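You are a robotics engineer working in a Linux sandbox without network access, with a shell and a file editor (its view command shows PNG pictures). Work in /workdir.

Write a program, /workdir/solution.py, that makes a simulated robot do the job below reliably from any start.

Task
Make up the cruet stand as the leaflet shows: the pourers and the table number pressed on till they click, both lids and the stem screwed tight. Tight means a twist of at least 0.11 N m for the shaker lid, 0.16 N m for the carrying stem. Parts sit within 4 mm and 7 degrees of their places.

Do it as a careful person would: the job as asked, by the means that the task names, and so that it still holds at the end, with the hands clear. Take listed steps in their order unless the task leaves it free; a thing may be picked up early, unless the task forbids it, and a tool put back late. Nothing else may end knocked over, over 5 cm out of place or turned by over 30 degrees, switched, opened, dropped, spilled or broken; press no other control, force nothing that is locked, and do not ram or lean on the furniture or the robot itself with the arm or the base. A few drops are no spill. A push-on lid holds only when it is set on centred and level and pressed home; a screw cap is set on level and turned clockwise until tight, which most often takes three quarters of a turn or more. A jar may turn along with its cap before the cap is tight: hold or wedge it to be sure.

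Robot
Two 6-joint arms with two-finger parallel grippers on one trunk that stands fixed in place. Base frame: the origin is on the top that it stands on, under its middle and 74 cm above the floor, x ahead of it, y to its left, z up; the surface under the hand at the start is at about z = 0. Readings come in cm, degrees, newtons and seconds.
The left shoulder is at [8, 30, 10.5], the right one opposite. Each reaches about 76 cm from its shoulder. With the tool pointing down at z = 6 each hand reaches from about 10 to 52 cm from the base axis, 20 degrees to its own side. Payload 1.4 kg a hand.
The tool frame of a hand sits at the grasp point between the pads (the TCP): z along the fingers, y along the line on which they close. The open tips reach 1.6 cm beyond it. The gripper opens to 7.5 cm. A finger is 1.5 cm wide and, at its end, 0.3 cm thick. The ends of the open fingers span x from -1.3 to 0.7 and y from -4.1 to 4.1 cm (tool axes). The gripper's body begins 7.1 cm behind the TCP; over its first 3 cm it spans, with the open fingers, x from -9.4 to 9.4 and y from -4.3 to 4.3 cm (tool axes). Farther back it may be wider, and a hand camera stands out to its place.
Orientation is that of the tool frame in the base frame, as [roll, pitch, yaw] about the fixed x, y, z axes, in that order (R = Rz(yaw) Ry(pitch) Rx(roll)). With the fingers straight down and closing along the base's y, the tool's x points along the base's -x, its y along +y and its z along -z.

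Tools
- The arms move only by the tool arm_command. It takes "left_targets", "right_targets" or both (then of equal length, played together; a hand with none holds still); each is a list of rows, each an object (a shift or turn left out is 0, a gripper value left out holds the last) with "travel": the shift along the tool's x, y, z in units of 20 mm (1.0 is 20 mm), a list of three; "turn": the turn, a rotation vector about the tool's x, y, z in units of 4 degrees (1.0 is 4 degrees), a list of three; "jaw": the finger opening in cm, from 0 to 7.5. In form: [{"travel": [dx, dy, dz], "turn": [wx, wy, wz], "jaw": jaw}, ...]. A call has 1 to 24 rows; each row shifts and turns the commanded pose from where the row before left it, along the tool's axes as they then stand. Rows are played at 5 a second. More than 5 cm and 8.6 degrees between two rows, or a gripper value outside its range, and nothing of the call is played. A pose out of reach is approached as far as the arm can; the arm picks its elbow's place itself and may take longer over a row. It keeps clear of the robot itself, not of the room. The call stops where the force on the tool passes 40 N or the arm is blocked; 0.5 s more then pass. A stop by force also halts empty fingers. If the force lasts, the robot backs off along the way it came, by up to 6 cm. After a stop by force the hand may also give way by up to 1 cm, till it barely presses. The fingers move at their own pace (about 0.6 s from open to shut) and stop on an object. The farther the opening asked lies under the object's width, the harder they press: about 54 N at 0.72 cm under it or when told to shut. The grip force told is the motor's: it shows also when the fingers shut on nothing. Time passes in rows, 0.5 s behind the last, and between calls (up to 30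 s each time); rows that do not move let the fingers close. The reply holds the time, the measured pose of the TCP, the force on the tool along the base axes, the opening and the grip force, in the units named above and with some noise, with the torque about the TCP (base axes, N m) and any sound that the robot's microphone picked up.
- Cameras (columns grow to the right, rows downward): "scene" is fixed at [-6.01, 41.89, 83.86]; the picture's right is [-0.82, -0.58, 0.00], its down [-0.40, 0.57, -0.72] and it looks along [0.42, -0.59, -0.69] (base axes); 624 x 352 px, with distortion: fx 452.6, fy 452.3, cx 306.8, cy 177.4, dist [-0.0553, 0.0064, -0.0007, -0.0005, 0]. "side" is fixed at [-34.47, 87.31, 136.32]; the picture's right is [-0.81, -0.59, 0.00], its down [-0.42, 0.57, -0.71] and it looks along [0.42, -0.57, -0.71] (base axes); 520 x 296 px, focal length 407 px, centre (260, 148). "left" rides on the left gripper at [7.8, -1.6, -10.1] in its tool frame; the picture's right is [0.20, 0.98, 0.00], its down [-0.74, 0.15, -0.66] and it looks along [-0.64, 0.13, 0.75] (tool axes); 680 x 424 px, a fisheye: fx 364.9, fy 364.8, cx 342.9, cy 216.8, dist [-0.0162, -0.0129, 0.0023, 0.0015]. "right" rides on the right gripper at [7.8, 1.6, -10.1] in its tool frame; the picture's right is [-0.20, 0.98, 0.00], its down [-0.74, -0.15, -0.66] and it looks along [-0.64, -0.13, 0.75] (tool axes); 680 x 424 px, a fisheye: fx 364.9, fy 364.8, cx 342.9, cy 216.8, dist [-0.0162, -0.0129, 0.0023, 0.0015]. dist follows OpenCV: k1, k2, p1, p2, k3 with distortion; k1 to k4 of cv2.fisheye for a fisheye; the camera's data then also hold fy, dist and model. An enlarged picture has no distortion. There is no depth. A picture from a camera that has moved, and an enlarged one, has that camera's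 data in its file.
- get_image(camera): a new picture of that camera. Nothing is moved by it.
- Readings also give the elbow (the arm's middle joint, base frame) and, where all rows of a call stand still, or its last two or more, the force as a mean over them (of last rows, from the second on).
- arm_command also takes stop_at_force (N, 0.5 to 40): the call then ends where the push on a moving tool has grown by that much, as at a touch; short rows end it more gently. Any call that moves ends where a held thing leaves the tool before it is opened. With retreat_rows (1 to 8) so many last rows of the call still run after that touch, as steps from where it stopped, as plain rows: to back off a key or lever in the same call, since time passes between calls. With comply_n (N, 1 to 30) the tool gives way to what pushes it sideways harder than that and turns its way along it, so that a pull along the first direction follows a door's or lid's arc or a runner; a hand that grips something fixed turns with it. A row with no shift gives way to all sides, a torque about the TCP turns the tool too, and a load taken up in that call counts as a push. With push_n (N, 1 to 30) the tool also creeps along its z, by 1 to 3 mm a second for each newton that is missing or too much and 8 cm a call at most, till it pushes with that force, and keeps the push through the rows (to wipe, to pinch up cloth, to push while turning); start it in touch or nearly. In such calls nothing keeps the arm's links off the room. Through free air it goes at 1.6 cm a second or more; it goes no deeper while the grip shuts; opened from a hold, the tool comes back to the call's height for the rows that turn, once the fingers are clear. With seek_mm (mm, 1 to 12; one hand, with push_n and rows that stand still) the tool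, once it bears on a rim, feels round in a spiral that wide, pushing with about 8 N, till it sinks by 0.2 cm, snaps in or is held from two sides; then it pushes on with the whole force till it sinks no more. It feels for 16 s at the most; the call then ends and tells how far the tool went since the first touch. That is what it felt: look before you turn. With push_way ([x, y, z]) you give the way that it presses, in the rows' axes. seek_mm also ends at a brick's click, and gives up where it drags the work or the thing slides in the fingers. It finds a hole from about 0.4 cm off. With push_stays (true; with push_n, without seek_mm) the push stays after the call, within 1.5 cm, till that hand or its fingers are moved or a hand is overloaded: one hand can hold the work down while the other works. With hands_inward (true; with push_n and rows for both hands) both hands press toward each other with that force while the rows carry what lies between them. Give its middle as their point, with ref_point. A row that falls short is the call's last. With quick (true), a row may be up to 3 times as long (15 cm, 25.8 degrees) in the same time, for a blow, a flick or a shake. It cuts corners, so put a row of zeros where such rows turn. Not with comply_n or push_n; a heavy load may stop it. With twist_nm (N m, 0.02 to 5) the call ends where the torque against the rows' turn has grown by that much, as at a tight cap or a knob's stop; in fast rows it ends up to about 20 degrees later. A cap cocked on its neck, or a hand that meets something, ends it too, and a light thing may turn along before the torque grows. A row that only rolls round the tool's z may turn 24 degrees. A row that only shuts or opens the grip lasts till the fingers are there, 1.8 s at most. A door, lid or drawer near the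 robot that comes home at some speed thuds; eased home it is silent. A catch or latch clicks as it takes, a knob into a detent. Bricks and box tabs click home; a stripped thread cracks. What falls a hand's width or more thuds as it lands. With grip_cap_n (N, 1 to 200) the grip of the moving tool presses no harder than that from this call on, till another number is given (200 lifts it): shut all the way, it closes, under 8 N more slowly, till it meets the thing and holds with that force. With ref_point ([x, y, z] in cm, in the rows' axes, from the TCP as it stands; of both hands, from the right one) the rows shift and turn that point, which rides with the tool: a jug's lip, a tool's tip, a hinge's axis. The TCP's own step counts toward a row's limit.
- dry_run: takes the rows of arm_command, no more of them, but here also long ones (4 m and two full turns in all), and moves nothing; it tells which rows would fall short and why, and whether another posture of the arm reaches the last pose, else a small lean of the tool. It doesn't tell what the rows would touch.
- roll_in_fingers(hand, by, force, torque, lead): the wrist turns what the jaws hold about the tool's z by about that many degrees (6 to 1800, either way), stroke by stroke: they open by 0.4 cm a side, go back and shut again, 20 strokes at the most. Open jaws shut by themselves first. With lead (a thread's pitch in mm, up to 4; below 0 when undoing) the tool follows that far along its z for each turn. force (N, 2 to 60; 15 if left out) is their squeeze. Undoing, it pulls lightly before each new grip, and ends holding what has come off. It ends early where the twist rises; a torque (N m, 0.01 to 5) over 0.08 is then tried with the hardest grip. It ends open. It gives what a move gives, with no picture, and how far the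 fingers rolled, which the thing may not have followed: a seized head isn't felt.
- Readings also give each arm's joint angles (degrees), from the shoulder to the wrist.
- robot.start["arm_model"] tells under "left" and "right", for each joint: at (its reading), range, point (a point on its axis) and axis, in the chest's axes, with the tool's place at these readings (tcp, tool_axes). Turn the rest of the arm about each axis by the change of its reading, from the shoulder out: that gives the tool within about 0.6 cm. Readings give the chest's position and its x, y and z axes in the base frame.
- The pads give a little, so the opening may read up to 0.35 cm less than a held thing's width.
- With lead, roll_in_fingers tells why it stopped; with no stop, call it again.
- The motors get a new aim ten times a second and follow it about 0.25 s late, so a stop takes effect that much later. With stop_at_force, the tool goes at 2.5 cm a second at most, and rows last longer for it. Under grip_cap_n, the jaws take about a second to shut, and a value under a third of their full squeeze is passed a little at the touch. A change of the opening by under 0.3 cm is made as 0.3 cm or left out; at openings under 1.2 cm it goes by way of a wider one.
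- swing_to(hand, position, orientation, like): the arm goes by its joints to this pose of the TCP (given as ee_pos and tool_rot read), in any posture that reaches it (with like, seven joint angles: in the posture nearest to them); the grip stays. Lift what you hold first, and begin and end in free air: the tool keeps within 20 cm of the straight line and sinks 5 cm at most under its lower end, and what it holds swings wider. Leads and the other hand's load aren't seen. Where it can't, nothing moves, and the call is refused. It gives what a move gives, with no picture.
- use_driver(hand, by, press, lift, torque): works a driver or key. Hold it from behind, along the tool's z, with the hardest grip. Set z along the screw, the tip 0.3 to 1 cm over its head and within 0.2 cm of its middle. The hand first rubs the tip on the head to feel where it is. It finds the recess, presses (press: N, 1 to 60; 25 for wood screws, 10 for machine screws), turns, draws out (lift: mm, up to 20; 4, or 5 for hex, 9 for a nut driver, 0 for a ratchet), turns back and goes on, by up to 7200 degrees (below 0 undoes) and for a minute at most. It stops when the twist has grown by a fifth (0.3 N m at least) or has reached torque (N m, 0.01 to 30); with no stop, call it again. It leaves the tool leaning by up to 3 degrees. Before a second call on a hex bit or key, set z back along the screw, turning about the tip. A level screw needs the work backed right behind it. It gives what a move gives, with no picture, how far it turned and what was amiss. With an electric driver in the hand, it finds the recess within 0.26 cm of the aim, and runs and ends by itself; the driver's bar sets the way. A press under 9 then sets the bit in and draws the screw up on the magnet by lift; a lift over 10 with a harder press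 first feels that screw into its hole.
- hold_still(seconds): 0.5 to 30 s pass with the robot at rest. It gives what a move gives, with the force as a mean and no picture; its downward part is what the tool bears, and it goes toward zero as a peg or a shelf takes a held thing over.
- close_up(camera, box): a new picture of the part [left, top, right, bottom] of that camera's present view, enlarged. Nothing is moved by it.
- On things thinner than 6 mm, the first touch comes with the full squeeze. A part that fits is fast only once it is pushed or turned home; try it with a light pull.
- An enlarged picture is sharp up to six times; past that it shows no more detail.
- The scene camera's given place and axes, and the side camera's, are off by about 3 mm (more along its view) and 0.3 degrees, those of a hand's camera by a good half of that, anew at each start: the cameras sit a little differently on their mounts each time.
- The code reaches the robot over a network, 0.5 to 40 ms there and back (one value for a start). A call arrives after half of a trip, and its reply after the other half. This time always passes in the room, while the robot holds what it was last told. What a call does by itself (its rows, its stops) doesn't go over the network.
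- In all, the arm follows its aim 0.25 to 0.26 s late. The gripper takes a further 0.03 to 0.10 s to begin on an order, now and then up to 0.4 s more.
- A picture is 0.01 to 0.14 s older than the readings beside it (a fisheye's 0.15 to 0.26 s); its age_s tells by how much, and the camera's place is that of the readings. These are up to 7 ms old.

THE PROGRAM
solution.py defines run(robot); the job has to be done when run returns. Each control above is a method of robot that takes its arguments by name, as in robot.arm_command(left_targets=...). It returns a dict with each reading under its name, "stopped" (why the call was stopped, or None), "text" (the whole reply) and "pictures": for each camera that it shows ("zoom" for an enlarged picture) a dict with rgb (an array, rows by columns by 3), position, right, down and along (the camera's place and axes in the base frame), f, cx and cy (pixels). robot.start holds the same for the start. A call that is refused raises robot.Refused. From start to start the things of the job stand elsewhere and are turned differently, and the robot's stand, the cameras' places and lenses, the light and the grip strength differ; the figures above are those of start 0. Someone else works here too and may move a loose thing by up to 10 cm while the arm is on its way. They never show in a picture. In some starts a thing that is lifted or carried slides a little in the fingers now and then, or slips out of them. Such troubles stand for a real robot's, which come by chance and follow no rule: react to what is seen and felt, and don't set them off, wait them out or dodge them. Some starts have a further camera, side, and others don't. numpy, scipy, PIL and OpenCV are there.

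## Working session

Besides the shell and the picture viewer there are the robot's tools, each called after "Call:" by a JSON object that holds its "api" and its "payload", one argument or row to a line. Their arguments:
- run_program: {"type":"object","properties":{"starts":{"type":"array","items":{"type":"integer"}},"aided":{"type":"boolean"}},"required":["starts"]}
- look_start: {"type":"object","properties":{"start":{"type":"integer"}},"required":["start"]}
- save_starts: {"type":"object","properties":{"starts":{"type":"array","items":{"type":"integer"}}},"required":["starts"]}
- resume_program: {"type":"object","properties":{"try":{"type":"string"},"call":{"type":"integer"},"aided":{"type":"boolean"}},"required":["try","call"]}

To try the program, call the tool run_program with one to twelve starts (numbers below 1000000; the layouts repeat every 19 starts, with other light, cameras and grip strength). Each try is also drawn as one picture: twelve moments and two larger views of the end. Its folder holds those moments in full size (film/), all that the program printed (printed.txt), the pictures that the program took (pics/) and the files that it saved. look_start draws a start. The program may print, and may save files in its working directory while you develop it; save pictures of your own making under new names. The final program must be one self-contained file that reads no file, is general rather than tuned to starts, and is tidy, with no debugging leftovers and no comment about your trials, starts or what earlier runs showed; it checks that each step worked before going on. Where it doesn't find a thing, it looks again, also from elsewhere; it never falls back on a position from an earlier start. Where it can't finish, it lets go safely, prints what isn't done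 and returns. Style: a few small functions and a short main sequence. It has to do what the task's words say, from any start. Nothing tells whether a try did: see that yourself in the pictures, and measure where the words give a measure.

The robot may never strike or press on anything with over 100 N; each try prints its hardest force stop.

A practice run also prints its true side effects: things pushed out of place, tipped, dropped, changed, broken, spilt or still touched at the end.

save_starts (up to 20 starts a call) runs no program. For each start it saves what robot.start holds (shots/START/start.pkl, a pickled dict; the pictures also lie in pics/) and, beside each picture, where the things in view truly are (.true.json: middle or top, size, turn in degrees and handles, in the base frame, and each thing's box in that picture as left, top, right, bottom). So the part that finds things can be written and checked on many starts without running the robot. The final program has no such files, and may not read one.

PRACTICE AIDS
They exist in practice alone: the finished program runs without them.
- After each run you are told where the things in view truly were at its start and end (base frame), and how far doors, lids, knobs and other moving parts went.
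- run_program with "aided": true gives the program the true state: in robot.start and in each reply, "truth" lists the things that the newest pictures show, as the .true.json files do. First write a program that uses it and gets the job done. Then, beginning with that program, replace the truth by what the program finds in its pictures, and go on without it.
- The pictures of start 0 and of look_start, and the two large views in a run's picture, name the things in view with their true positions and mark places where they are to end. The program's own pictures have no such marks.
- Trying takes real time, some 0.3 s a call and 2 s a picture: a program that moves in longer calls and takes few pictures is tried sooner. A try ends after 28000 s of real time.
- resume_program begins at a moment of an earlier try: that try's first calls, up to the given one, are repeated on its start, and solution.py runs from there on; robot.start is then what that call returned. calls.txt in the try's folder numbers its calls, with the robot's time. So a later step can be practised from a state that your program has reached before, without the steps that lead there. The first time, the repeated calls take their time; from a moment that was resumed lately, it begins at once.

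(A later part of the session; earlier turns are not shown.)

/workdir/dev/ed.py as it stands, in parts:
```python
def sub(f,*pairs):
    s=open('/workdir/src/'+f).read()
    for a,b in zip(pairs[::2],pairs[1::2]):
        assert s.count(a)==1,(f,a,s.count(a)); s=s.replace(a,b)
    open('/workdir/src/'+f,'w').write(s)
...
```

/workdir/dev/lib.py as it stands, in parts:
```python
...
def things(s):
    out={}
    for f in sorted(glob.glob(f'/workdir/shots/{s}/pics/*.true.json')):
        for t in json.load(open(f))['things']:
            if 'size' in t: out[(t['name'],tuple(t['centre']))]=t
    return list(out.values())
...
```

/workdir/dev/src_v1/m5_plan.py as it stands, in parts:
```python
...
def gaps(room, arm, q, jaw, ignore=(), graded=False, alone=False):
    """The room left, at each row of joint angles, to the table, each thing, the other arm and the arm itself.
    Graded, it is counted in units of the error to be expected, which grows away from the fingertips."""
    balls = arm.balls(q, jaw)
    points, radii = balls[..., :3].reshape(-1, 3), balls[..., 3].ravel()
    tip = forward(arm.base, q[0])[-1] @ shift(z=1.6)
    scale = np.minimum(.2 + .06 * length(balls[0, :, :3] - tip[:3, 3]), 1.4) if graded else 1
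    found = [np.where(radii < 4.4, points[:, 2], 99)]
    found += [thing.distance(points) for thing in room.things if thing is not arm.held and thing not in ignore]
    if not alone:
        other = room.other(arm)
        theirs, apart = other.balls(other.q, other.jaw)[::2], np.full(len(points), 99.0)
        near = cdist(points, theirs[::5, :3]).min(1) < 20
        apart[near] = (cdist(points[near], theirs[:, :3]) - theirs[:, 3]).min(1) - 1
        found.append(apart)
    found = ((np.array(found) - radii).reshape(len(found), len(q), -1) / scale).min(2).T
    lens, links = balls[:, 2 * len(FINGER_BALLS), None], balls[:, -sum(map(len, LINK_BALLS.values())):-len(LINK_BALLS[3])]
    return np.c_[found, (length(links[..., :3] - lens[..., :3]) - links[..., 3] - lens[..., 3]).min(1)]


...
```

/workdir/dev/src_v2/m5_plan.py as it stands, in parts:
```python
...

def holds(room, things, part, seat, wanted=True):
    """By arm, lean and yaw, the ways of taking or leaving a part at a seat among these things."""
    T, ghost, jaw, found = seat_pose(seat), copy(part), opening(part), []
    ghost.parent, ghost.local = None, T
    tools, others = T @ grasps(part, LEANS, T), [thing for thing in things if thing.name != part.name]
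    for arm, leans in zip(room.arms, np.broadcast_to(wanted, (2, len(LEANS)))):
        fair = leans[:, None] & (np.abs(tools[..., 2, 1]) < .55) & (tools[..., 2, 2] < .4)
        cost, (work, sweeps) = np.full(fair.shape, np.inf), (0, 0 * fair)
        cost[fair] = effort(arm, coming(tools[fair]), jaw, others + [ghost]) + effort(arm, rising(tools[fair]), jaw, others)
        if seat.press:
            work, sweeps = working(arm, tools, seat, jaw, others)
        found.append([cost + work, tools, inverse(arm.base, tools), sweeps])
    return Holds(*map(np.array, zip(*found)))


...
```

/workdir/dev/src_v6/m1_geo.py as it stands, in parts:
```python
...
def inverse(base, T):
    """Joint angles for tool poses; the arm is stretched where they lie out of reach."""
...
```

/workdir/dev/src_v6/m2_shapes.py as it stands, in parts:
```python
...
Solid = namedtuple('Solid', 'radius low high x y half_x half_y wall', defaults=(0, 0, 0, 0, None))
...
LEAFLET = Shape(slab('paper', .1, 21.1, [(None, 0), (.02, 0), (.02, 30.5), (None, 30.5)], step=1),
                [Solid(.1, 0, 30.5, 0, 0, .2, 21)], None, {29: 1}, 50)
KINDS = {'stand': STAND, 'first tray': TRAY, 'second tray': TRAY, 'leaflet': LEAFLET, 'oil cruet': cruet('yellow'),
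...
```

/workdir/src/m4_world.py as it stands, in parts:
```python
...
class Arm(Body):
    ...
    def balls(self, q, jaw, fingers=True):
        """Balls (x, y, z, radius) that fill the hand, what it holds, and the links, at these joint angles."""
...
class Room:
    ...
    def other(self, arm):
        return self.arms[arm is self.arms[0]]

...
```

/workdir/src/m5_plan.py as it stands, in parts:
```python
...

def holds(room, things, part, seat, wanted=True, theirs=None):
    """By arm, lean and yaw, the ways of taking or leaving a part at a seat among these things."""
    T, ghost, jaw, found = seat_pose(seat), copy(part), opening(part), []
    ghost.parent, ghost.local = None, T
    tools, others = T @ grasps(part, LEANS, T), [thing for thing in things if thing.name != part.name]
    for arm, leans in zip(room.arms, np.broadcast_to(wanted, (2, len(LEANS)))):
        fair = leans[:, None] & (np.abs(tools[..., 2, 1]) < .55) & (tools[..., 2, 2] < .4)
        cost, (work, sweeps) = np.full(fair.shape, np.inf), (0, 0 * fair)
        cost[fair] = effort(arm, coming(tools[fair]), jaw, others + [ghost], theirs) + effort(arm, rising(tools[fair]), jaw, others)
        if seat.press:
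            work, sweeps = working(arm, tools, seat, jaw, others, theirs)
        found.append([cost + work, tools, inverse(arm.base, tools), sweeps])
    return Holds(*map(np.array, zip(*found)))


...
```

```bash
cd /workdir; cat > /tmp/e.py <<'EOF'
exec(open('/workdir/dev/ed.py').read())
sub('m5_plan.py',"def holds(room, things, part, seat, wanted=True, theirs=None):","def holds(room, things, part, seat, wanted=True):",
"""        fair = leans[:, None] & (np.abs""","""        other = room.other(arm)
        theirs = other.balls(inverse(other.base, other.home), 7.5)
        fair = leans[:, None] & (np.abs""",
'"""By arm, lean and yaw, the ways of taking or leaving a part at a seat among these things."""',
'"""By arm, lean and yaw, the ways of taking or leaving a part at a seat among these things, the other arm drawn back."""')
EOF
python3 /tmp/e.py; ./build.sh; cd tmp; export OMP_NUM_THREADS=1 OPENBLAS_NUM_THREADS=1;  timeout 570 python3 t.py 18 9 14 3 16 1 2 4 5 8 11 12 17 > o2.txt 2>&1; sed -E 's/(stem|oil cr|vinega|first |second|salt s|pepper|toothp) +[0-9]\.[0-9] [lr][-0-9]+ [0-9]* ?; //g' o2.txt | cut -c1-300; cat o1.txt
```

```text
== 18 0 table  22.9 r140  [19. 24.]; first  12.1 r40 75 ; second 13.2 r35 75 ; table  12.9 l85  ; table  2.9 r30  ; 30s rows 2960

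== 9 0 second 18.8 r110  [ 24. -17.]; first  12.0 r40 75 ; second 13.2 r35 75 ; table  37.7 r100  [ 24. -24.]; table  10.8 r85  ; table  2.9 r30  ; 50s rows 3074

== 14 0 second 13.3 l110  [21.  4.]; table  21.1 r-80  [ 22. -11.]; first  12.2 l45 105 ; second 12.7 r35 75 ; table  9.6 r75  ; 52s rows 2820

== 3 0 second 16.6 r110  [18.  9.]; first  11.6 l45 120 ; second 12.3 r35 75 ; table  14.3 r75  ; 46s rows 2916

== 16 0 second 13.2 l115  [18.  3.]; table  20.0 r-85  [22. -5.]; first  11.6 l40 105 ; second 12.4 r35 75 ; table  11.7 l85  ; 41s rows 2916

== 1 0 second 12.8 r110  [ 23. -28.]; table  19.4 r-80  [ 22. -15.]; first  12.0 r40 75 ; second 13.2 r35 75 ; table  11.9 r75  ; 46s rows 2891

== 2 0 first  12.1 r40 75 ; second 13.2 r35 75 ; table  20.3 r95  ; table  2.9 r30  ; 30s rows 2720

== 4 0 table  22.7 r135  [ 21. -16.]; first  12.1 r40 75 ; second 13.2 r35 75 ; table  9.8 r80  ; table  2.9 r30  ; 27s rows 2892

== 5 0 second 20.6 r95  [ 23. -16.]; first  12.0 r40 75 ; second 13.2 r35 75 ; table  16.3 r95  ; table  2.9 r30  ; 46s rows 2842

== 8 0 table  22.2 r120  [ 21. -16.]; first  12.0 r40 75 ; second 13.2 r35 75 ; table  9.7 r80  ; table  2.9 r30  ; 25s rows 2861

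== 11 0 second 13.5 r105  [ 24. -25.]; table  23.1 r135  [19. 20.]; first  12.0 r40 75 ; second 13.2 r35 75 ; table  13.1 l85  ; table  2.9 r30  ; 49s rows 3091

== 12 0 second 18.4 r110  [ 24. -17.]; table  23.9 r135  [27. 20.]; first  12.0 r40 75 ; second 13.2 r35 75 ; table  12.6 l85  ; table  2.9 r30  ; 46s rows 3168

== 17 0 second 12.5 l105  [20.  9.]; table  19.8 r-85  [22. -1.]; first  11.5 l45 120 ; second 12.2 r35 75 ; table  10.4 l80  ; 55s rows 2933
91 oilc 91/0 vinc 67/20 tooh 77/0 tabn 66/0 peps 78/23 stes 63/26 firp 78/39 secp 77/40 sals 34/34 !!29,0/0? firl 64/0 secl 63/19 sals 30/27? sals 30/27
88 oilc 86/0 vinc 66/14 tooh 72/0 tabn 84/0 peps 79/17 stes 68/25 firp 78/36 secp 54/37 sals 88/26 firl 62/0 secl 60/17
89 oilc 87/25 vinc 44/25? tooh 71/0 tabn 90/43 peps 81/27 stes 62/26 firp 74/36 secp 66/43 sals 76/40 firl 59/21 secl 52/22 vinc 44/25
67 oilc 88/35 vinc 61/27 tooh 73/0 tabn 59/0 peps 76/29 stes 63/26 firp 69/30 secp 52/30 sals 36/36 !!26,0/0? firl 64/0 secl 61/0 sals 36/26? sals 36/26
71 oilc 85/36 vinc 71/33 tooh 51/0 tabn 92/0 peps 82/0 stes 58/22 firp 77/37 secp 53/37 sals 93/22 firl 45/20? secl 45/20? firl 45/20 secl 43/20
108 oilc 83/34 vinc 73/40 tooh 74/0 tabn 90/0 peps 84/27 stes 59/25 firp 70/41 secp 69/41 sals 79/31 firl 54/26 secl 51/31
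98 oilc 86/35 vinc 67/0 tooh 58/0 tabn 71/0 peps 81/18 stes 69/25 firp 63/0 secp 54/28 sals 83/0 firl 60/0 secl 57/17
111 oilc 90/33 vinc 69/22 tooh 68/0 tabn 90/0 peps 83/23 stes 68/22 firp 75/0 secp 49/39? sals 89/27 firl 57/43 secl 45/43? secp 49/34 secl 45/0
```

```bash
cd /workdir/tmp; export OMP_NUM_THREADS=1 OPENBLAS_NUM_THREADS=1; grep -h "located salt" ../runs/021_start{110,105}/log.txt | cut -c1-100; grep -h located ../runs/021_start110/log.txt | cat -n | grep salt | cut -c1-40; python3 n5.py 021_start110 16 2>&1 | cut -c1-150
```

```text
[16|45] located salt shaker 0.35/0.35 [-23.9  -24.64   0.4 ] tilt 0/0 yaw 0 169.0
[31|94] located salt shaker 0.36/0.25 [-0.15 -0.37  0.  ] tilt 0/0 yaw 0 169.0
[31|94] located salt shaker 0.36/0.25 [-0.15 -0.37  0.  ] tilt 0/0 yaw 0 169.0
[16|38] located salt shaker 0.35/0.33 [ 0.04 -0.61  0.  ] tilt 0/0 yaw 0 -17.0
[31|86] located salt shaker 0.32/0.28 [ 0.16 -0.73  0.  ] tilt 0/0 yaw 0 -17.0
[31|86] located salt shaker 0.32/0.28 [ 0.16 -0.73  0.  ] tilt 0/0 yaw 0 -17.0
    13	[16|45] located salt shaker 0.35/
    16	[31|94] located salt shaker 0.36/
    17	[31|94] located salt shaker 0.36/
0.38 [ 59.7 -37.7   3. ] tilt 0 [ 8.44 -4.29  0.  ] tilt 0/0 
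   votes [0.   0.34 0.12 0.67 0.3  0.21 0.   0.02 0.   0.   0.39 0.65 0.63 0.43 0.27 0.  ] 
   count [0.   0.26 0.12 0.57 0.39 0.24 0.   0.   0.   0.   0.24 0.52 0.57 0.39 0.18 0.  ]
0.38 [ 51.1 -33.8   3. ] tilt 0 [-0.15 -0.37  0.  ] tilt 0/0 
   votes [0.17 0.39 0.46 0.45 0.45 0.39 0.46 0.25 0.   0.   0.38 0.44 0.41 0.38 0.4  0.42] 
   count [0.29 0.78 0.87 1.02 0.92 0.89 0.93 0.42 0.   0.   0.59 0.92 1.01 0.9  0.85 0.93]
0.36 [ 58.3 -14.9   3. ] tilt 0 [ 7.04 18.46  0.  ] tilt 0/0 
   votes [0.38 0.33 0.42 0.52 0.5  0.   0.51 0.   0.48 0.43 0.37 0.39 0.   0.46 0.   0.5 ] 
   count [0.18 0.21 0.69 0.18 0.46 0.   0.46 0.   0.36 0.27 0.66 0.6  0.   0.45 0.   0.47]
```

View /workdir/tmp/a.png

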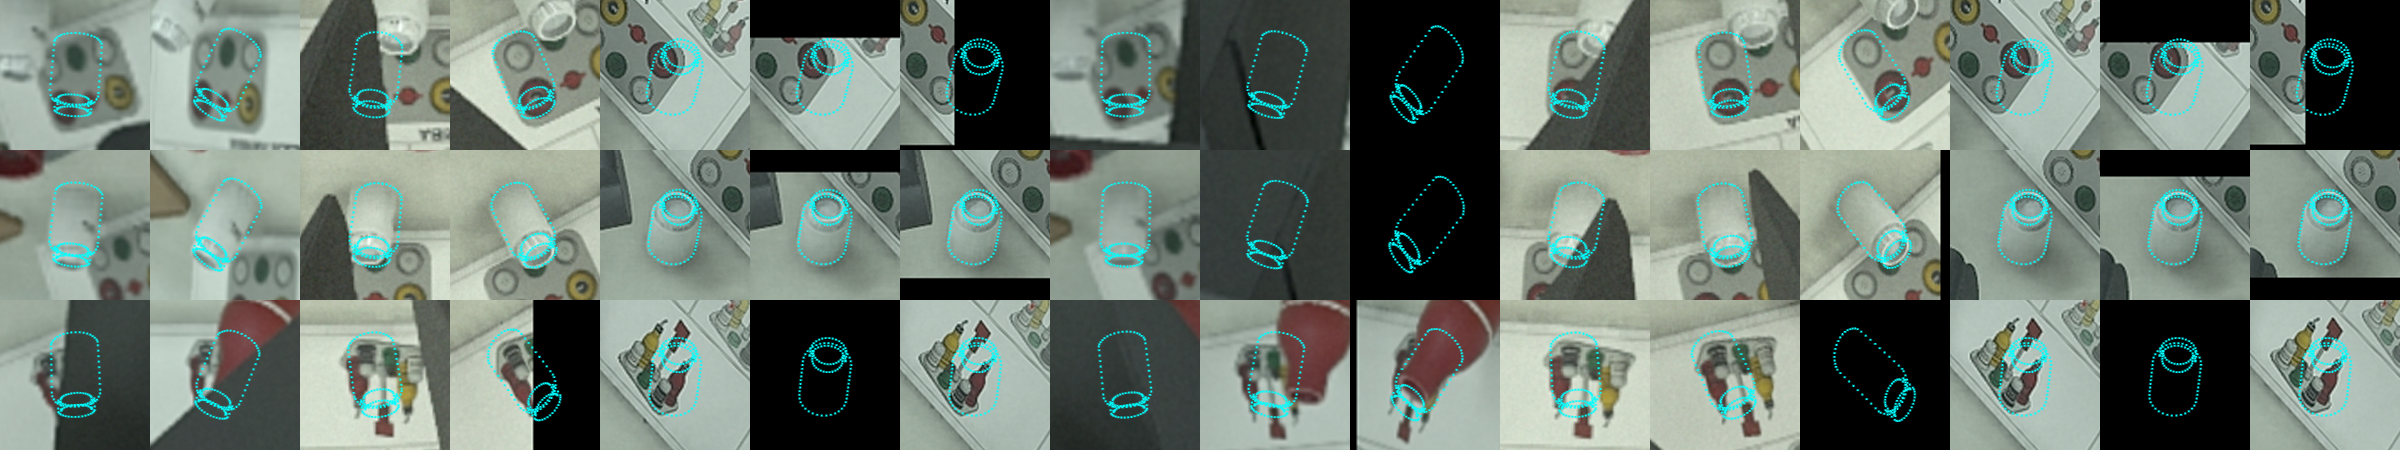

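```bash
cd /workdir; cat > /tmp/e.py <<'EOF'
exec(open('/workdir/dev/ed.py').read())
sub('m2_shapes.py',"[Solid(.1, 0, 30.5, 0, 0, .2, 21)]","[Solid(.1, -4, 30.5, 4, 0, 4.2, 21)]")
EOF
python3 /tmp/e.py; cd tmp; export OMP_NUM_THREADS=1 OPENBLAS_NUM_THREADS=1; python3 n5.py 021_start105 15 2>&1 | grep -v "votes\|count" & python3 n5.py 021_start110 16 2>&1 | grep -v "votes\|count"; wait; grep -h located ../runs/021_start105/log.txt | cat -n | grep salt | cut -c1-40
```

```text
0.56 [52.1 -9.4  1.3] tilt 90 [ 0.63 -0.32 -0.15] tilt 90/85 
0.28 [ 55.6 -36.7   1.7] tilt 90 [  4.09 -27.58   0.25] tilt 90/85 
0.38 [ 51.1 -33.8   3. ] tilt 0 [-0.15 -0.37  0.  ] tilt 0/0 
0.25 [ 54.9 -13.3   3. ] tilt 0 [ 3.65 20.1   0.  ] tilt 0/0 
0.22 [ 54.8 -34.7   3. ] tilt 0 [ 3.53 -1.3   0.  ] tilt 0/0 
0.14 [ 55.8 -18.8   2.3] tilt 90 [ 4.48 14.58 -0.7 ] tilt 90/0 
    13	[16|38] located salt shaker 0.35/
    17	[31|86] located salt shaker 0.32/
    18	[31|86] located salt shaker 0.32/
```

```bash
cd /workdir; sed -i 's/Solid(.1, -4, 30.5, 4, 0, 4.2, 21)/Solid(.1, 0, 30.5, 4, 0, 4.2, 21)/' src/m2_shapes.py; ./build.sh; cp -r src dev/src_v7
rm -f runs/01[4-8]_*/p*.pkl runs/020_*/v*.jpg; df -h /workdir | tail -1
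```

```text
/dev/vda        252G  9.2G   72G  12% /
```

Call:
{"api": "run_program", "payload": {
  "starts": [95,101,108,113,115,118,119,124,125,126,129,131],
  "aided": true
}}

```text
start 95: the program ran to its end; ended at 1584 s after 952 calls; force stops 0; side effects: none; picture: runs/022_start95/film.png
truly, at the start (base frame, cm): cruet stand base middle [38.0, -22.5, 1.3], turned -90.0 degrees; small oil cruet middle [46.3, 10.1, 5.7], turned -88.0 degrees; small vinegar cruet middle [46.7, -0.9, 5.7], turned -88.0 degrees; glazed salt shaker middle [37.0, -40.7, 3.4], turned -134.0 degrees; glazed pepper shaker middle [37.5, -51.0, 3.4], turned -90.0 degrees; toothpick holder middle [27.5, 4.0, 3.7], turned -88.0 degrees; cruet pourer middle [36.3, 9.8, 3.3], turned -88.0 degrees; cruet pourer middle [46.2, -7.2, 1.7], turned 49.0 degrees; shaker lid middle [28.5, -43.0, 1.4], turned -90.0 degrees; shaker lid middle [28.5, -51.0, 1.4], turned -90.0 degrees; carrying stem middle [47.0, -56.0, 7.6], turned -90.0 degrees; table number middle [43.3, -43.3, 1.3], turned 104.0 degrees; cruet tray middle [38.0, -50.0, 1.1], turned -90.0 degrees; cruet tray middle [37.5, 4.8, 0.9], turned -88.0 degrees
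truly, at the end (base frame, cm): cruet stand base middle [38.2, -22.6, 1.3], turned -89.0 degrees; small oil cruet middle [40.9, -16.4, 6.2], turned -104.0 degrees; small vinegar cruet middle [41.2, -28.9, 6.2], turned -116.0 degrees; glazed salt shaker middle [34.4, -16.4, 3.9], turned 169.0 degrees; glazed pepper shaker middle [34.4, -28.7, 3.9], turned -129.0 degrees; toothpick holder middle [34.2, -22.8, 4.2], turned -124.0 degrees; cruet pourer middle [40.9, -16.4, 13.0], turned -125.0 degrees; cruet pourer middle [41.2, -28.9, 13.0], turned -136.0 degrees; shaker lid middle [34.4, -16.4, 6.9], turned 125.0 degrees; shaker lid middle [34.4, -28.7, 6.9], turned 42.0 degrees; carrying stem middle [41.2, -22.5, 8.6], turned -38.0 degrees; table number middle [41.2, -22.5, 17.1], turned 92.0 degrees; cruet tray middle [38.0, -50.0, 1.1], turned -90.0 degrees; cruet tray middle [37.3, 5.2, 0.9], turned -88.0 degrees; leaflet middle [64.5, -22.5, 13.3], turned -90.0 degrees

start 101: the program ran to its end; ended at 1301 s after 786 calls; force stops 0; side effects: none; picture: runs/022_start101/film.png
truly, at the start (base frame, cm): cruet stand base middle [38.0, -22.5, 1.3], turned -90.0 degrees; small oil cruet middle [47.0, 10.0, 5.7], turned -90.0 degrees; small vinegar cruet middle [47.0, -1.0, 5.7], turned -90.0 degrees; glazed salt shaker middle [37.5, -43.0, 3.4], turned -90.0 degrees; glazed pepper shaker middle [37.5, -51.0, 3.4], turned -90.0 degrees; toothpick holder middle [28.0, 4.5, 3.7], turned -90.0 degrees; cruet pourer middle [37.0, 10.0, 3.3], turned -90.0 degrees; cruet pourer middle [37.0, -1.0, 3.3], turned -90.0 degrees; shaker lid middle [28.5, -43.0, 1.4], turned -90.0 degrees; shaker lid middle [28.5, -51.0, 1.4], turned -90.0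 degrees; carrying stem middle [47.0, -56.0, 7.6], turned -90.0 degrees; table number middle [49.0, -41.0, 1.3], turned -166.0 degrees; cruet tray middle [38.0, -50.0, 1.1], turned -90.0 degrees; cruet tray middle [38.0, 5.0, 0.9], turned -90.0 degrees; hub spacer middle [39.0, 28.0, -23.9], turned -90.0 degrees; hub seal middle [30.0, 28.0, -24.2], turned -90.0 degrees
truly, at the end (base frame, cm): cruet stand base middle [38.1, -22.6, 1.3], turned -91.0 degrees; small oil cruet middle [41.2, -16.5, 6.2], turned -86.0 degrees; small vinegar cruet middle [41.1, -28.9, 6.2], turned -112.0 degrees; glazed salt shaker middle [34.5, -16.3, 3.9], turned -146.0 degrees; glazed pepper shaker middle [34.2, -28.6, 3.9], turned -168.0 degrees; toothpick holder middle [34.2, -22.5, 4.2], turned -127.0 degrees; cruet pourer middle [41.2, -16.5, 13.0], turned -109.0 degrees; cruet pourer middle [41.1, -28.9, 13.0], turned -136.0 degrees; shaker lid middle [34.5, -16.3, 6.9], turned 74.0 degrees; shaker lid middle [34.2, -28.6, 6.9], turned 83.0 degrees; carrying stem middle [41.1, -22.6, 8.6], turned -27.0 degrees; table number middle [41.1, -22.6, 17.1], turned 89.0 degrees; cruet tray middle [38.0, -50.0, 1.1], turned -90.0 degrees; leaflet middle [64.5, -22.5, 13.3], turned -90.0 degrees; cruet tray middle [38.0, 4.9, 0.9], turned -90.0 degrees
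truly, parts that move: salad spinner basket turns from 0 (shut) to 360 (open) degrees: -0 at the start, -0 to -0 on the way, -0 at the end

start 108: the program ran to its end; ended at 1488 s after 945 calls; force stops 0; side effects: none; picture: runs/022_start108/film.png
truly, at the start (base frame, cm): cruet stand base middle [38.0, -22.5, 1.3], turned -90.0 degrees; small oil cruet middle [47.0, 10.0, 5.7], turned -90.0 degrees; small vinegar cruet middle [47.0, -1.0, 5.7], turned -90.0 degrees; glazed salt shaker middle [46.8, -44.2, 3.4], turned -139.0 degrees; glazed pepper shaker middle [35.8, -54.1, 3.4], turned -92.0 degrees; toothpick holder middle [28.0, 4.5, 3.7], turned -90.0 degrees; cruet pourer middle [37.0, 10.0, 3.3], turned -90.0 degrees; cruet pourer middle [37.0, -1.0, 3.3], turned -90.0 degrees; shaker lid middle [27.0, -45.8, 1.4], turned -92.0 degrees; shaker lid middle [26.8, -53.8, 1.4], turned -92.0 degrees; carrying stem middle [45.2, -59.3, 7.6], turned -92.0 degrees; table number middle [49.9, -22.0, 0.9], turned -131.0 degrees; cruet tray middle [36.3, -53.1, 1.1], turned -92.0 degrees; cruet tray middle [38.0, 5.0, 0.9], turned -90.0 degrees
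truly, at the end (base frame, cm): cruet stand base middle [38.0, -22.5, 1.3], turned -90.0 degrees; small oil cruet middle [40.9, -16.4, 6.2], turned -99.0 degrees; small vinegar cruet middle [41.1, -28.8, 6.2], turned -61.0 degrees; glazed salt shaker middle [34.4, -16.3, 3.9], turned 154.0 degrees; glazed pepper shaker middle [34.2, -28.5, 3.9], turned -85.0 degrees; toothpick holder middle [34.2, -22.5, 4.2], turned -134.0 degrees; cruet pourer middle [40.9, -16.4, 13.0], turned -148.0 degrees; cruet pourer middle [41.1, -28.8, 13.0], turned -126.0 degrees; shaker lid middle [34.2, -28.5, 6.9], turned 95.0 degrees; shaker lid middle [34.4, -16.3, 6.9], turned 79.0 degrees; carrying stem middle [41.0, -22.5, 8.6], turned -28.0 degrees; table number middle [41.0, -22.5, 17.1], turned 90.0 degrees; cruet tray middle [36.3, -53.1, 1.1], turned -92.0 degrees; cruet tray middle [38.1, 4.9, 0.9], turned -90.0 degrees; leaflet middle [64.5, -22.5, 13.3], turned -90.0 degrees

start 113: the program ran to its end; ended at 1541 s after 964 calls; force stops 0; side effects: none; picture: runs/022_start113/film.png
truly, at the start (base frame, cm): cruet stand base middle [38.0, -22.5, 1.3], turned -90.0 degrees; small oil cruet middle [47.0, 10.0, 5.7], turned -90.0 degrees; small vinegar cruet middle [47.0, -1.0, 5.7], turned -90.0 degrees; glazed salt shaker middle [39.3, -40.4, 3.4], turned -138.0 degrees; glazed pepper shaker middle [36.3, -52.5, 3.4], turned -91.0 degrees; toothpick holder middle [28.0, 4.5, 3.7], turned -90.0 degrees; cruet pourer middle [37.0, 10.0, 3.3], turned -90.0 degrees; cruet pourer middle [37.0, -1.0, 3.3], turned -90.0 degrees; shaker lid middle [27.5, -44.3, 1.4], turned -91.0 degrees; shaker lid middle [27.3, -52.3, 1.4], turned -91.0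 degrees; carrying stem middle [45.7, -57.7, 7.6], turned -91.0 degrees; table number middle [50.9, -26.4, 0.9], turned 50.0 degrees; leaflet middle [64.7, -24.0, 13.3], turned -90.0 degrees; cruet tray middle [36.8, -51.5, 1.1], turned -91.0 degrees; cruet tray middle [38.0, 5.0, 0.9], turned -90.0 degrees
truly, at the end (base frame, cm): cruet stand base middle [38.2, -22.5, 1.3], turned -89.0 degrees; small oil cruet middle [40.9, -16.3, 6.2], turned -98.0 degrees; small vinegar cruet middle [41.4, -28.8, 6.2], turned -71.0 degrees; glazed salt shaker middle [34.4, -16.4, 3.9], turned 153.0 degrees; glazed pepper shaker middle [34.5, -28.7, 3.9], turned -144.0 degrees; toothpick holder middle [34.1, -22.7, 4.2], turned -127.0 degrees; cruet pourer middle [41.4, -28.8, 13.0], turned -154.0 degrees; cruet pourer middle [40.9, -16.3, 13.0], turned -110.0 degrees; shaker lid middle [34.5, -28.7, 6.9], turned 63.0 degrees; shaker lid middle [34.4, -16.4, 6.9], turned 78.0 degrees; carrying stem middle [41.2, -22.5, 8.6], turned -26.0 degrees; table number middle [41.2, -22.5, 17.1], turned 93.0 degrees; cruet tray middle [36.8, -51.5, 1.1], turned -91.0 degrees; leaflet middle [64.7, -24.0, 13.3], turned -90.0 degrees; cruet tray middle [38.0, 4.9, 0.9], turned -90.0 degrees

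start 115: the program ran to its end; ended at 1597 s after 994 calls; force stops 0; side effects: none; picture: runs/022_start115/film.png
truly, at the start (base frame, cm): cruet stand base middle [38.0, -22.5, 1.3], turned -90.0 degrees; small oil cruet middle [45.8, 9.7, 5.7], turned -90.0 degrees; small vinegar cruet middle [47.9, -1.0, 5.7], turned -116.0 degrees; glazed salt shaker middle [37.9, -41.7, 3.4], turned 52.0 degrees; glazed pepper shaker middle [36.6, -53.7, 3.4], turned -92.0 degrees; toothpick holder middle [26.9, 4.1, 3.7], turned -90.0 degrees; cruet pourer middle [35.8, 9.6, 3.3], turned -90.0 degrees; cruet pourer middle [49.3, -16.7, 1.3], turned -6.0 degrees; shaker lid middle [27.9, -45.4, 1.4], turned -92.0 degrees; shaker lid middle [27.6, -53.4, 1.4], turned -92.0 degrees; carrying stem middle [45.9, -59.1, 7.6], turned -92.0 degrees; table number middle [49.4, -25.4, 0.9], turned -137.0 degrees; cruet tray middle [37.2, -52.7, 1.1], turned -92.0 degrees; cruet tray middle [36.9, 4.6, 0.9], turned -90.0 degrees; burger press plunger middle [6.0, -97.0, 30.2], slid to -0.0 (shut 0.0, open 8.5); salad spinner basket middle [35.0, -100.5, 16.9], turned to -0.0 degrees (shut 0.0, open 360.0)
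truly, at the end (base frame, cm): cruet stand base middle [38.1, -22.5, 1.3], turned -91.0 degrees; small oil cruet middle [41.1, -16.4, 6.2], turned -110.0 degrees; small vinegar cruet middle [41.1, -28.8, 6.2], turned -106.0 degrees; glazed salt shaker middle [34.5, -16.4, 3.9], turned 15.0 degrees; glazed pepper shaker middle [34.2, -28.6, 3.9], turned -93.0 degrees; toothpick holder middle [34.1, -22.5, 4.2], turned -124.0 degrees; cruet pourer middle [41.1, -16.4, 13.0], turned -156.0 degrees; cruet pourer middle [41.1, -28.8, 13.0], turned -179.0 degrees; shaker lid middle [34.5, -16.4, 6.9], turned 104.0 degrees; shaker lid middle [34.2, -28.6, 6.9], turned 93.0 degrees; carrying stem middle [41.1, -22.6, 8.6], turned -35.0 degrees; table number middle [41.1, -22.6, 17.1], turned 91.0 degrees; cruet tray middle [37.1, -52.7, 1.1], turned -92.0 degrees; cruet tray middle [36.9, 4.6, 0.9], turned -90.0 degrees; leaflet middle [64.7, -22.7, 13.3], turned -89.0 degrees
truly, parts that move: burger press plunger slides from 0 (shut) to 85 (open) mm: -0 at the start, -0 to -0 on the way, -0 at the end; salad spinner basket turns from 0 (shut) to 360 (open) degrees: -0 at the start, -0 to -0 on the way, -0 at the end

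start 118: the program ran to its end; ended at 1358 s after 861 calls; force stops 0; side effects: none; picture: runs/022_start118/film.png
truly, at the start (base frame, cm): cruet stand base middle [38.0, -22.5, 1.3], turned -90.0 degrees; small oil cruet middle [47.0, 10.0, 5.7], turned -90.0 degrees; small vinegar cruet middle [49.1, -3.2, 5.7], turned 61.0 degrees; glazed salt shaker middle [39.2, -41.1, 3.4], turned -118.0 degrees; glazed pepper shaker middle [36.2, -52.2, 3.4], turned -90.0 degrees; toothpick holder middle [28.0, 4.5, 3.7], turned -90.0 degrees; cruet pourer middle [37.0, 10.0, 3.3], turned -90.0 degrees; cruet pourer middle [37.0, -1.0, 3.3], turned -90.0 degrees; shaker lid middle [27.3, -44.2, 1.4], turned -90.0 degrees; shaker lid middle [27.2, -52.2, 1.4], turned -90.0 degrees; carrying stem middle [45.7, -57.3, 7.6], turned -90.0 degrees; table number middle [51.4, -30.4, 0.9], turned 117.0 degrees; cruet tray middle [36.8, -51.2, 1.1], turned -90.0 degrees; cruet tray middle [38.0, 5.0, 0.9], turned -90.0 degrees; burger press plunger middle [6.0, -97.0, 30.2], slid to -0.0 (shut 0.0, open 8.5); salad spinner basket middle [35.0, -100.5, 16.9], turned to -0.0 degrees (shut 0.0, open 360.0)
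truly, at the end (base frame, cm): cruet stand base middle [38.1, -22.5, 1.3], turned -90.0 degrees; small oil cruet middle [41.0, -16.4, 6.2], turned -86.0 degrees; small vinegar cruet middle [41.1, -28.8, 6.2], turned 25.0 degrees; glazed salt shaker middle [34.5, -16.3, 3.9], turned 159.0 degrees; glazed pepper shaker middle [34.2, -28.6, 3.9], turned 81.0 degrees; toothpick holder middle [34.2, -22.5, 4.2], turned -124.0 degrees; cruet pourer middle [41.0, -16.4, 13.0], turned -114.0 degrees; cruet pourer middle [41.1, -28.8, 13.0], turned -126.0 degrees; shaker lid middle [34.2, -28.6, 6.9], turned -86.0 degrees; shaker lid middle [34.5, -16.3, 6.9], turned 79.0 degrees; carrying stem middle [41.1, -22.5, 8.6], turned -29.0 degrees; table number middle [41.1, -22.5, 17.1], turned 90.0 degrees; cruet tray middle [36.7, -51.2, 1.1], turned -90.0 degrees; cruet tray middle [38.0, 4.9, 0.9], turned -90.0 degrees; leaflet middle [65.2, -23.5, 13.3], turned -90.0 degrees
truly, parts that move: burger press plunger slides from 0 (shut) to 85 (open) mm: -0 at the start, -0 to -0 on the way, -0 at the end; salad spinner basket turns from 0 (shut) to 360 (open) degrees: -0 at the start, -0 to -0 on the way, -0 at the end

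start 119: the program ran to its end; ended at 1630 s after 1005 calls; force stops 0; side effects: none; picture: runs/022_start119/film.png
truly, at the start (base frame, cm): cruet stand base middle [38.0, -22.5, 1.3], turned -90.0 degrees; small oil cruet middle [46.2, 9.1, 5.7], turned -92.0 degrees; small vinegar cruet middle [45.9, -1.9, 5.7], turned -92.0 degrees; glazed salt shaker middle [37.0, -43.9, 3.4], turned -92.0 degrees; glazed pepper shaker middle [36.7, -51.9, 3.4], turned -92.0 degrees; toothpick holder middle [27.1, 4.2, 3.7], turned -92.0 degrees; cruet pourer middle [36.2, 9.4, 3.3], turned -92.0 degrees; cruet pourer middle [46.0, -7.6, 1.7], turned 162.0 degrees; shaker lid middle [28.0, -43.6, 1.4], turned -92.0 degrees; shaker lid middle [27.8, -51.6, 1.4], turned -92.0 degrees; carrying stem middle [46.1, -57.2, 7.6], turned -92.0 degrees; table number middle [46.4, -41.2, 1.4], turned 139.0 degrees; cruet tray middle [37.3, -50.9, 1.1], turned -92.0 degrees; cruet tray middle [37.1, 4.4, 0.9], turned -92.0 degrees; spray arm tray middle [30.0, 20.5, -24.4], turned -90.0 degrees; burger press plunger middle [6.0, -97.0, 30.2], slid to -0.0 (shut 0.0, open 8.5)
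truly, at the end (base frame, cm): cruet stand base middle [38.1, -22.5, 1.3], turned -90.0 degrees; small oil cruet middle [41.1, -16.3, 6.2], turned -94.0 degrees; small vinegar cruet middle [41.1, -28.8, 6.2], turned -78.0 degrees; glazed salt shaker middle [34.4, -16.3, 3.9], turned -127.0 degrees; glazed pepper shaker middle [34.2, -28.6, 3.9], turned -95.0 degrees; toothpick holder middle [34.0, -22.5, 4.2], turned -128.0 degrees; cruet pourer middle [41.1, -16.3, 13.0], turned -114.0 degrees; cruet pourer middle [41.1, -28.8, 13.0], turned -101.0 degrees; shaker lid middle [34.4, -16.3, 6.9], turned 112.0 degrees; shaker lid middle [34.2, -28.6, 6.9], turned 95.0 degrees; carrying stem middle [41.1, -22.5, 8.6], turned -30.0 degrees; table number middle [41.1, -22.5, 17.1], turned 90.0 degrees; cruet tray middle [37.3, -50.9, 1.1], turned -92.0 degrees; cruet tray middle [37.4, 5.0, 0.9], turned -92.0 degrees; leaflet middle [64.5, -22.5, 13.3], turned -90.0 degrees
truly, parts that move: burger press plunger slides from 0 (shut) to 85 (open) mm: -0 at the start, -0 to -0 on the way, -0 at the end; salad spinner basket turns from 0 (shut) to 360 (open) degrees: -0 at the start, -0 to -0 on the way, -0 at the end

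start 124: the program ran to its end; ended at 1689 s after 1019 calls; force stops 0; side effects: none; picture: runs/022_start124/film.png
truly, at the start (base frame, cm): cruet stand base middle [38.0, -22.5, 1.3], turned -90.0 degrees; small oil cruet middle [47.0, 10.0, 5.7], turned -90.0 degrees; small vinegar cruet middle [47.0, -1.0, 5.7], turned -90.0 degrees; glazed salt shaker middle [49.0, -30.7, 3.0], turned -17.0 degrees; glazed pepper shaker middle [36.1, -50.9, 3.4], turned -88.0 degrees; toothpick holder middle [28.0, 4.5, 3.7], turned -90.0 degrees; cruet pourer middle [37.0, 10.0, 3.3], turned -90.0 degrees; cruet pourer middle [51.5, -9.1, 1.4], turned -103.0 degrees; shaker lid middle [26.7, -43.2, 1.4], turned -88.0 degrees; shaker lid middle [27.1, -51.2, 1.4], turned -88.0 degrees; carrying stem middle [45.8, -55.5, 7.6], turned -88.0 degrees; table number middle [43.9, -37.9, 1.5], turned 117.0 degrees; cruet tray middle [36.5, -49.8, 1.1], turned -88.0 degrees; cruet tray middle [38.0, 5.0, 0.9], turned -90.0 degrees; salad spinner basket middle [35.0, -100.5, 16.9], turned to -0.0 degrees (shut 0.0, open 360.0); salad spinner middle [35.9, -100.5, 18.7], turned -90.0 degrees
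truly, at the end (base frame, cm): cruet stand base middle [38.0, -22.5, 1.3], turned -90.0 degrees; small oil cruet middle [41.0, -16.4, 6.2], turned -95.0 degrees; small vinegar cruet middle [41.1, -28.8, 6.2], turned -57.0 degrees; glazed salt shaker middle [34.4, -16.3, 3.9], turned -78.0 degrees; glazed pepper shaker middle [34.1, -28.6, 3.9], turned -120.0 degrees; toothpick holder middle [34.2, -22.5, 4.2], turned -136.0 degrees; cruet pourer middle [41.0, -16.4, 13.0], turned -109.0 degrees; cruet pourer middle [41.1, -28.8, 13.0], turned -145.0 degrees; shaker lid middle [34.4, -16.3, 6.9], turned 69.0 degrees; shaker lid middle [34.1, -28.6, 6.9], turned 82.0 degrees; carrying stem middle [41.0, -22.5, 8.6], turned -29.0 degrees; table number middle [41.0, -22.5, 17.1], turned 91.0 degrees; cruet tray middle [36.5, -49.8, 1.1], turned -88.0 degrees; leaflet middle [65.0, -25.2, 13.3], turned -90.0 degrees; cruet tray middle [38.0, 5.0, 0.9], turned -90.0 degrees
truly, parts that move: salad spinner basket turns from 0 (shut) to 360 (open) degrees: -0 at the start, -0 to -0 on the way, -0 at the end

start 125: the program ran to its end; ended at 1508 s after 954 calls; force stops 0; side effects: none; picture: runs/022_start125/film.png
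truly, at the start (base frame, cm): cruet stand base middle [38.0, -22.5, 1.3], turned -90.0 degrees; small oil cruet middle [47.0, 10.0, 5.7], turned -90.0 degrees; small vinegar cruet middle [47.0, -1.0, 5.7], turned -90.0 degrees; glazed salt shaker middle [37.7, -44.1, 3.4], turned -32.0 degrees; glazed pepper shaker middle [37.3, -50.9, 3.4], turned -90.0 degrees; toothpick holder middle [28.0, 4.5, 3.7], turned -90.0 degrees; cruet pourer middle [37.0, 10.0, 3.3], turned -90.0 degrees; cruet pourer middle [49.7, -13.0, 1.3], turned -60.0 degrees; shaker lid middle [28.3, -43.0, 1.4], turned -90.0 degrees; shaker lid middle [28.3, -51.0, 1.4], turned -90.0 degrees; carrying stem middle [46.8, -55.9, 7.6], turned -90.0 degrees; table number middle [50.5, -24.0, 0.9], turned 154.0 degrees; cruet tray middle [37.8, -49.9, 1.1], turned -90.0 degrees; cruet tray middle [38.0, 5.0, 0.9], turned -90.0 degrees; burger press plunger middle [6.0, -97.0, 30.2], slid to -0.0 (shut 0.0, open 8.5); salad spinner basket middle [35.0, -100.5, 16.9], turned to -0.0 degrees (shut 0.0, open 360.0)
truly, at the end (base frame, cm): cruet stand base middle [38.3, -22.7, 1.3], turned -90.0 degrees; small oil cruet middle [41.2, -16.3, 6.2], turned -109.0 degrees; small vinegar cruet middle [41.4, -28.9, 6.2], turned -70.0 degrees; glazed salt shaker middle [34.6, -16.5, 3.9], turned -100.0 degrees; glazed pepper shaker middle [34.5, -28.8, 3.9], turned -110.0 degrees; toothpick holder middle [34.4, -22.7, 4.2], turned -126.0 degrees; cruet pourer middle [41.2, -16.3, 13.0], turned -121.0 degrees; cruet pourer middle [41.4, -28.9, 13.0], turned -131.0 degrees; shaker lid middle [34.6, -16.5, 6.9], turned 56.0 degrees; shaker lid middle [34.5, -28.8, 6.9], turned 96.0 degrees; carrying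 stem middle [41.3, -22.6, 8.6], turned -24.0 degrees; table number middle [41.3, -22.6, 17.1], turned 90.0 degrees; cruet tray middle [37.8, -49.9, 1.1], turned -90.0 degrees; cruet tray middle [38.1, 4.9, 0.9], turned -90.0 degrees; leaflet middle [64.5, -22.5, 13.3], turned -90.0 degrees
truly, parts that move: burger press plunger slides from 0 (shut) to 85 (open) mm: -0 at the start, -0 to -0 on the way, -0 at the end; salad spinner basket turns from 0 (shut) to 360 (open) degrees: -0 at the start, -0 to -0 on the way, -0 at the end

start 126: the program ran to its end; ended at 1536 s after 943 calls; force stops 0; side effects: none; picture: runs/022_start126/film.png
truly, at the start (base frame, cm): cruet stand base middle [38.0, -22.5, 1.3], turned -90.0 degrees; small oil cruet middle [45.4, 9.8, 5.7], turned -88.0 degrees; small vinegar cruet middle [47.6, -1.0, 5.7], turned -60.0 degrees; glazed salt shaker middle [38.1, -41.2, 3.4], turned -151.0 degrees; glazed pepper shaker middle [36.3, -53.1, 3.4], turned -85.0 degrees; toothpick holder middle [26.6, 3.6, 3.7], turned -88.0 degrees; cruet pourer middle [35.4, 9.4, 3.3], turned -88.0 degrees; cruet pourer middle [50.6, -11.0, 1.3], turned -120.0 degrees; shaker lid middle [26.6, -46.0, 1.4], turned -85.0 degrees; shaker lid middle [27.3, -53.9, 1.4], turned -85.0 degrees; carrying stem middle [46.2, -57.3, 7.6], turned -85.0 degrees; table number middle [47.4, -40.8, 1.3], turned 46.0 degrees; cruet tray middle [36.7, -52.1, 1.1], turned -85.0 degrees; cruet tray middle [36.5, 4.4, 0.9], turned -88.0 degrees; salad spinner basket middle [35.0, -100.5, 16.9], turned to -0.0 degrees (shut 0.0, open 360.0); salad spinner middle [35.9, -100.5, 18.7], turned -90.0 degrees
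truly, at the end (base frame, cm): cruet stand base middle [38.2, -22.6, 1.3], turned -89.0 degrees; small oil cruet middle [41.0, -16.3, 6.2], turned -100.0 degrees; small vinegar cruet middle [41.4, -28.8, 6.2], turned -89.0 degrees; glazed salt shaker middle [34.4, -16.4, 3.9], turned 142.0 degrees; glazed pepper shaker middle [34.4, -28.7, 3.9], turned -126.0 degrees; toothpick holder middle [34.3, -22.7, 4.2], turned -126.0 degrees; cruet pourer middle [41.0, -16.3, 13.0], turned -120.0 degrees; cruet pourer middle [41.4, -28.8, 13.0], turned 176.0 degrees; shaker lid middle [34.4, -16.4, 6.9], turned 98.0 degrees; shaker lid middle [34.4, -28.7, 6.9], turned 92.0 degrees; carrying stem middle [41.2, -22.5, 8.6], turned -10.0 degrees; table number middle [41.2, -22.5, 17.1], turned 93.0 degrees; cruet tray middle [36.7, -52.1, 1.1], turned -85.0 degrees; cruet tray middle [36.8, 4.4, 0.9], turned -88.0 degrees; leaflet middle [64.5, -22.5, 13.3], turned -90.0 degrees
truly, parts that move: salad spinner basket turns from 0 (shut) to 360 (open) degrees: -0 at the start, -0 to -0 on the way, -0 at the end

start 129: the program ran to its end; ended at 1637 s after 991 calls; force stops 0; side effects: none; picture: runs/022_start129/film.png
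truly, at the start (base frame, cm): cruet stand base middle [38.0, -22.5, 1.3], turned -90.0 degrees; small oil cruet middle [45.8, 9.6, 5.7], turned -86.0 degrees; small vinegar cruet middle [48.2, -3.3, 5.7], turned 35.0 degrees; glazed salt shaker middle [51.3, -33.4, 3.0], turned 169.0 degrees; glazed pepper shaker middle [36.4, -55.8, 3.4], turned -87.0 degrees; toothpick holder middle [27.2, 2.9, 3.7], turned -86.0 degrees; cruet pourer middle [35.8, 9.0, 3.3], turned -86.0 degrees; cruet pourer middle [36.5, -2.0, 3.3], turned -86.0 degrees; shaker lid middle [27.0, -48.3, 1.4], turned -87.0 degrees; shaker lid middle [27.4, -56.3, 1.4], turned -87.0 degrees; carrying stem middle [46.2, -60.3, 7.6], turned -87.0 degrees; table number middle [41.6, -43.1, 1.5], turned 116.0 degrees; leaflet middle [65.2, -23.6, 13.3], turned -89.0 degrees; cruet tray middle [37.2, 4.1, 0.9], turned -86.0 degrees; cruet tray middle [36.9, -54.8, 1.1], turned -87.0 degrees; spray arm tray middle [30.0, 20.5, -24.4], turned -90.0 degrees
truly, at the end (base frame, cm): cruet stand base middle [38.1, -22.5, 1.3], turned -90.0 degrees; small oil cruet middle [41.1, -16.5, 6.2], turned -89.0 degrees; small vinegar cruet middle [41.2, -28.7, 6.2], turned 5.0 degrees; glazed salt shaker middle [34.4, -16.2, 3.9], turned 64.0 degrees; glazed pepper shaker middle [34.1, -28.7, 3.9], turned -122.0 degrees; toothpick holder middle [34.2, -22.5, 4.2], turned -124.0 degrees; cruet pourer middle [41.1, -16.5, 13.0], turned -111.0 degrees; cruet pourer middle [41.2, -28.7, 13.0], turned -129.0 degrees; shaker lid middle [34.4, -16.2, 6.9], turned 72.0 degrees; shaker lid middle [34.1, -28.7, 6.9], turned 37.0 degrees; carrying stem middle [41.1, -22.5, 8.6], turned -21.0 degrees; table number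 middle [41.1, -22.5, 17.1], turned 89.0 degrees; cruet tray middle [36.8, -54.8, 1.1], turned -87.0 degrees; cruet tray middle [37.2, 3.8, 0.9], turned -86.0 degrees; leaflet middle [65.2, -23.6, 13.3], turned -89.0 degrees
truly, parts that move: salad spinner basket turns from 0 (shut) to 360 (open) degrees: -0 at the start, -0 to -0 on the way, -0 at the end

start 131: the program ran to its end; ended at 1425 s after 862 calls; force stops 0; side effects: none; picture: runs/022_start131/film.png
truly, at the start (base frame, cm): cruet stand base middle [38.0, -2.5, 1.3], turned -90.0 degrees; small oil cruet middle [44.7, 31.0, 5.7], turned -90.0 degrees; small vinegar cruet middle [50.7, 5.7, 5.3], turned -170.0 degrees; glazed salt shaker middle [41.7, -23.6, 3.4], turned -57.0 degrees; glazed pepper shaker middle [37.5, -31.0, 3.4], turned -90.0 degrees; toothpick holder middle [25.7, 25.5, 3.7], turned -90.0 degrees; cruet pourer middle [34.7, 31.0, 3.3], turned -90.0 degrees; cruet pourer middle [47.5, 16.2, 1.7], turned -95.0 degrees; shaker lid middle [28.5, -23.0, 1.4], turned -90.0 degrees; shaker lid middle [28.5, -31.0, 1.4], turned -90.0 degrees; carrying stem middle [47.0, -36.0, 7.6], turned -90.0 degrees; table number middle [48.0, -19.2, 1.3], turned -72.0 degrees; cruet tray middle [38.0, -30.0, 1.1], turned -90.0 degrees; cruet tray middle [35.7, 26.0, 0.9], turned -90.0 degrees; leaflet middle [64.6, -2.5, 13.3], turned -90.0 degrees; spray arm tray middle [30.0, 40.5, -24.4], turned -90.0 degrees
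truly, at the end (base frame, cm): cruet stand base middle [38.1, -2.6, 1.3], turned -90.0 degrees; small oil cruet middle [41.1, 3.5, 6.2], turned -128.0 degrees; small vinegar cruet middle [41.2, -8.8, 6.2], turned 175.0 degrees; glazed salt shaker middle [34.5, 3.7, 3.9], turned -103.0 degrees; glazed pepper shaker middle [34.3, -8.7, 3.9], turned -141.0 degrees; toothpick holder middle [34.2, -2.6, 4.2], turned -139.0 degrees; cruet pourer middle [41.1, 3.5, 13.0], turned -108.0 degrees; cruet pourer middle [41.2, -8.8, 13.0], turned 172.0 degrees; shaker lid middle [34.5, 3.7, 6.9], turned 111.0 degrees; shaker lid middle [34.3, -8.7, 6.9], turned 47.0 degrees; carrying stem middle [41.1, -2.6, 8.6], turned -30.0 degrees; table number middle [41.1, -2.6, 17.1], turned 90.0 degrees; cruet tray middle [38.0, -30.5, 1.1], turned -91.0 degrees; cruet tray middle [35.6, 25.9, 0.9], turned -90.0 degrees; salad spinner lid middle [34.5, -80.5, 25.5], turned to -0.0 degrees (shut 0.0, open 105.0); salad spinner basket middle [35.0, -80.5, 16.9], turned to -0.0 degrees (shut 0.0, open 360.0)
truly, parts that move: salad spinner lid turns from 0 (shut) to 105 (open) degrees: -0 at the start, -0 to -0 on the way, -0 at the end; salad spinner basket turns from 0 (shut) to 360 (open) degrees: -0 at the start, -0 to -0 on the way, -0 at the end
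```

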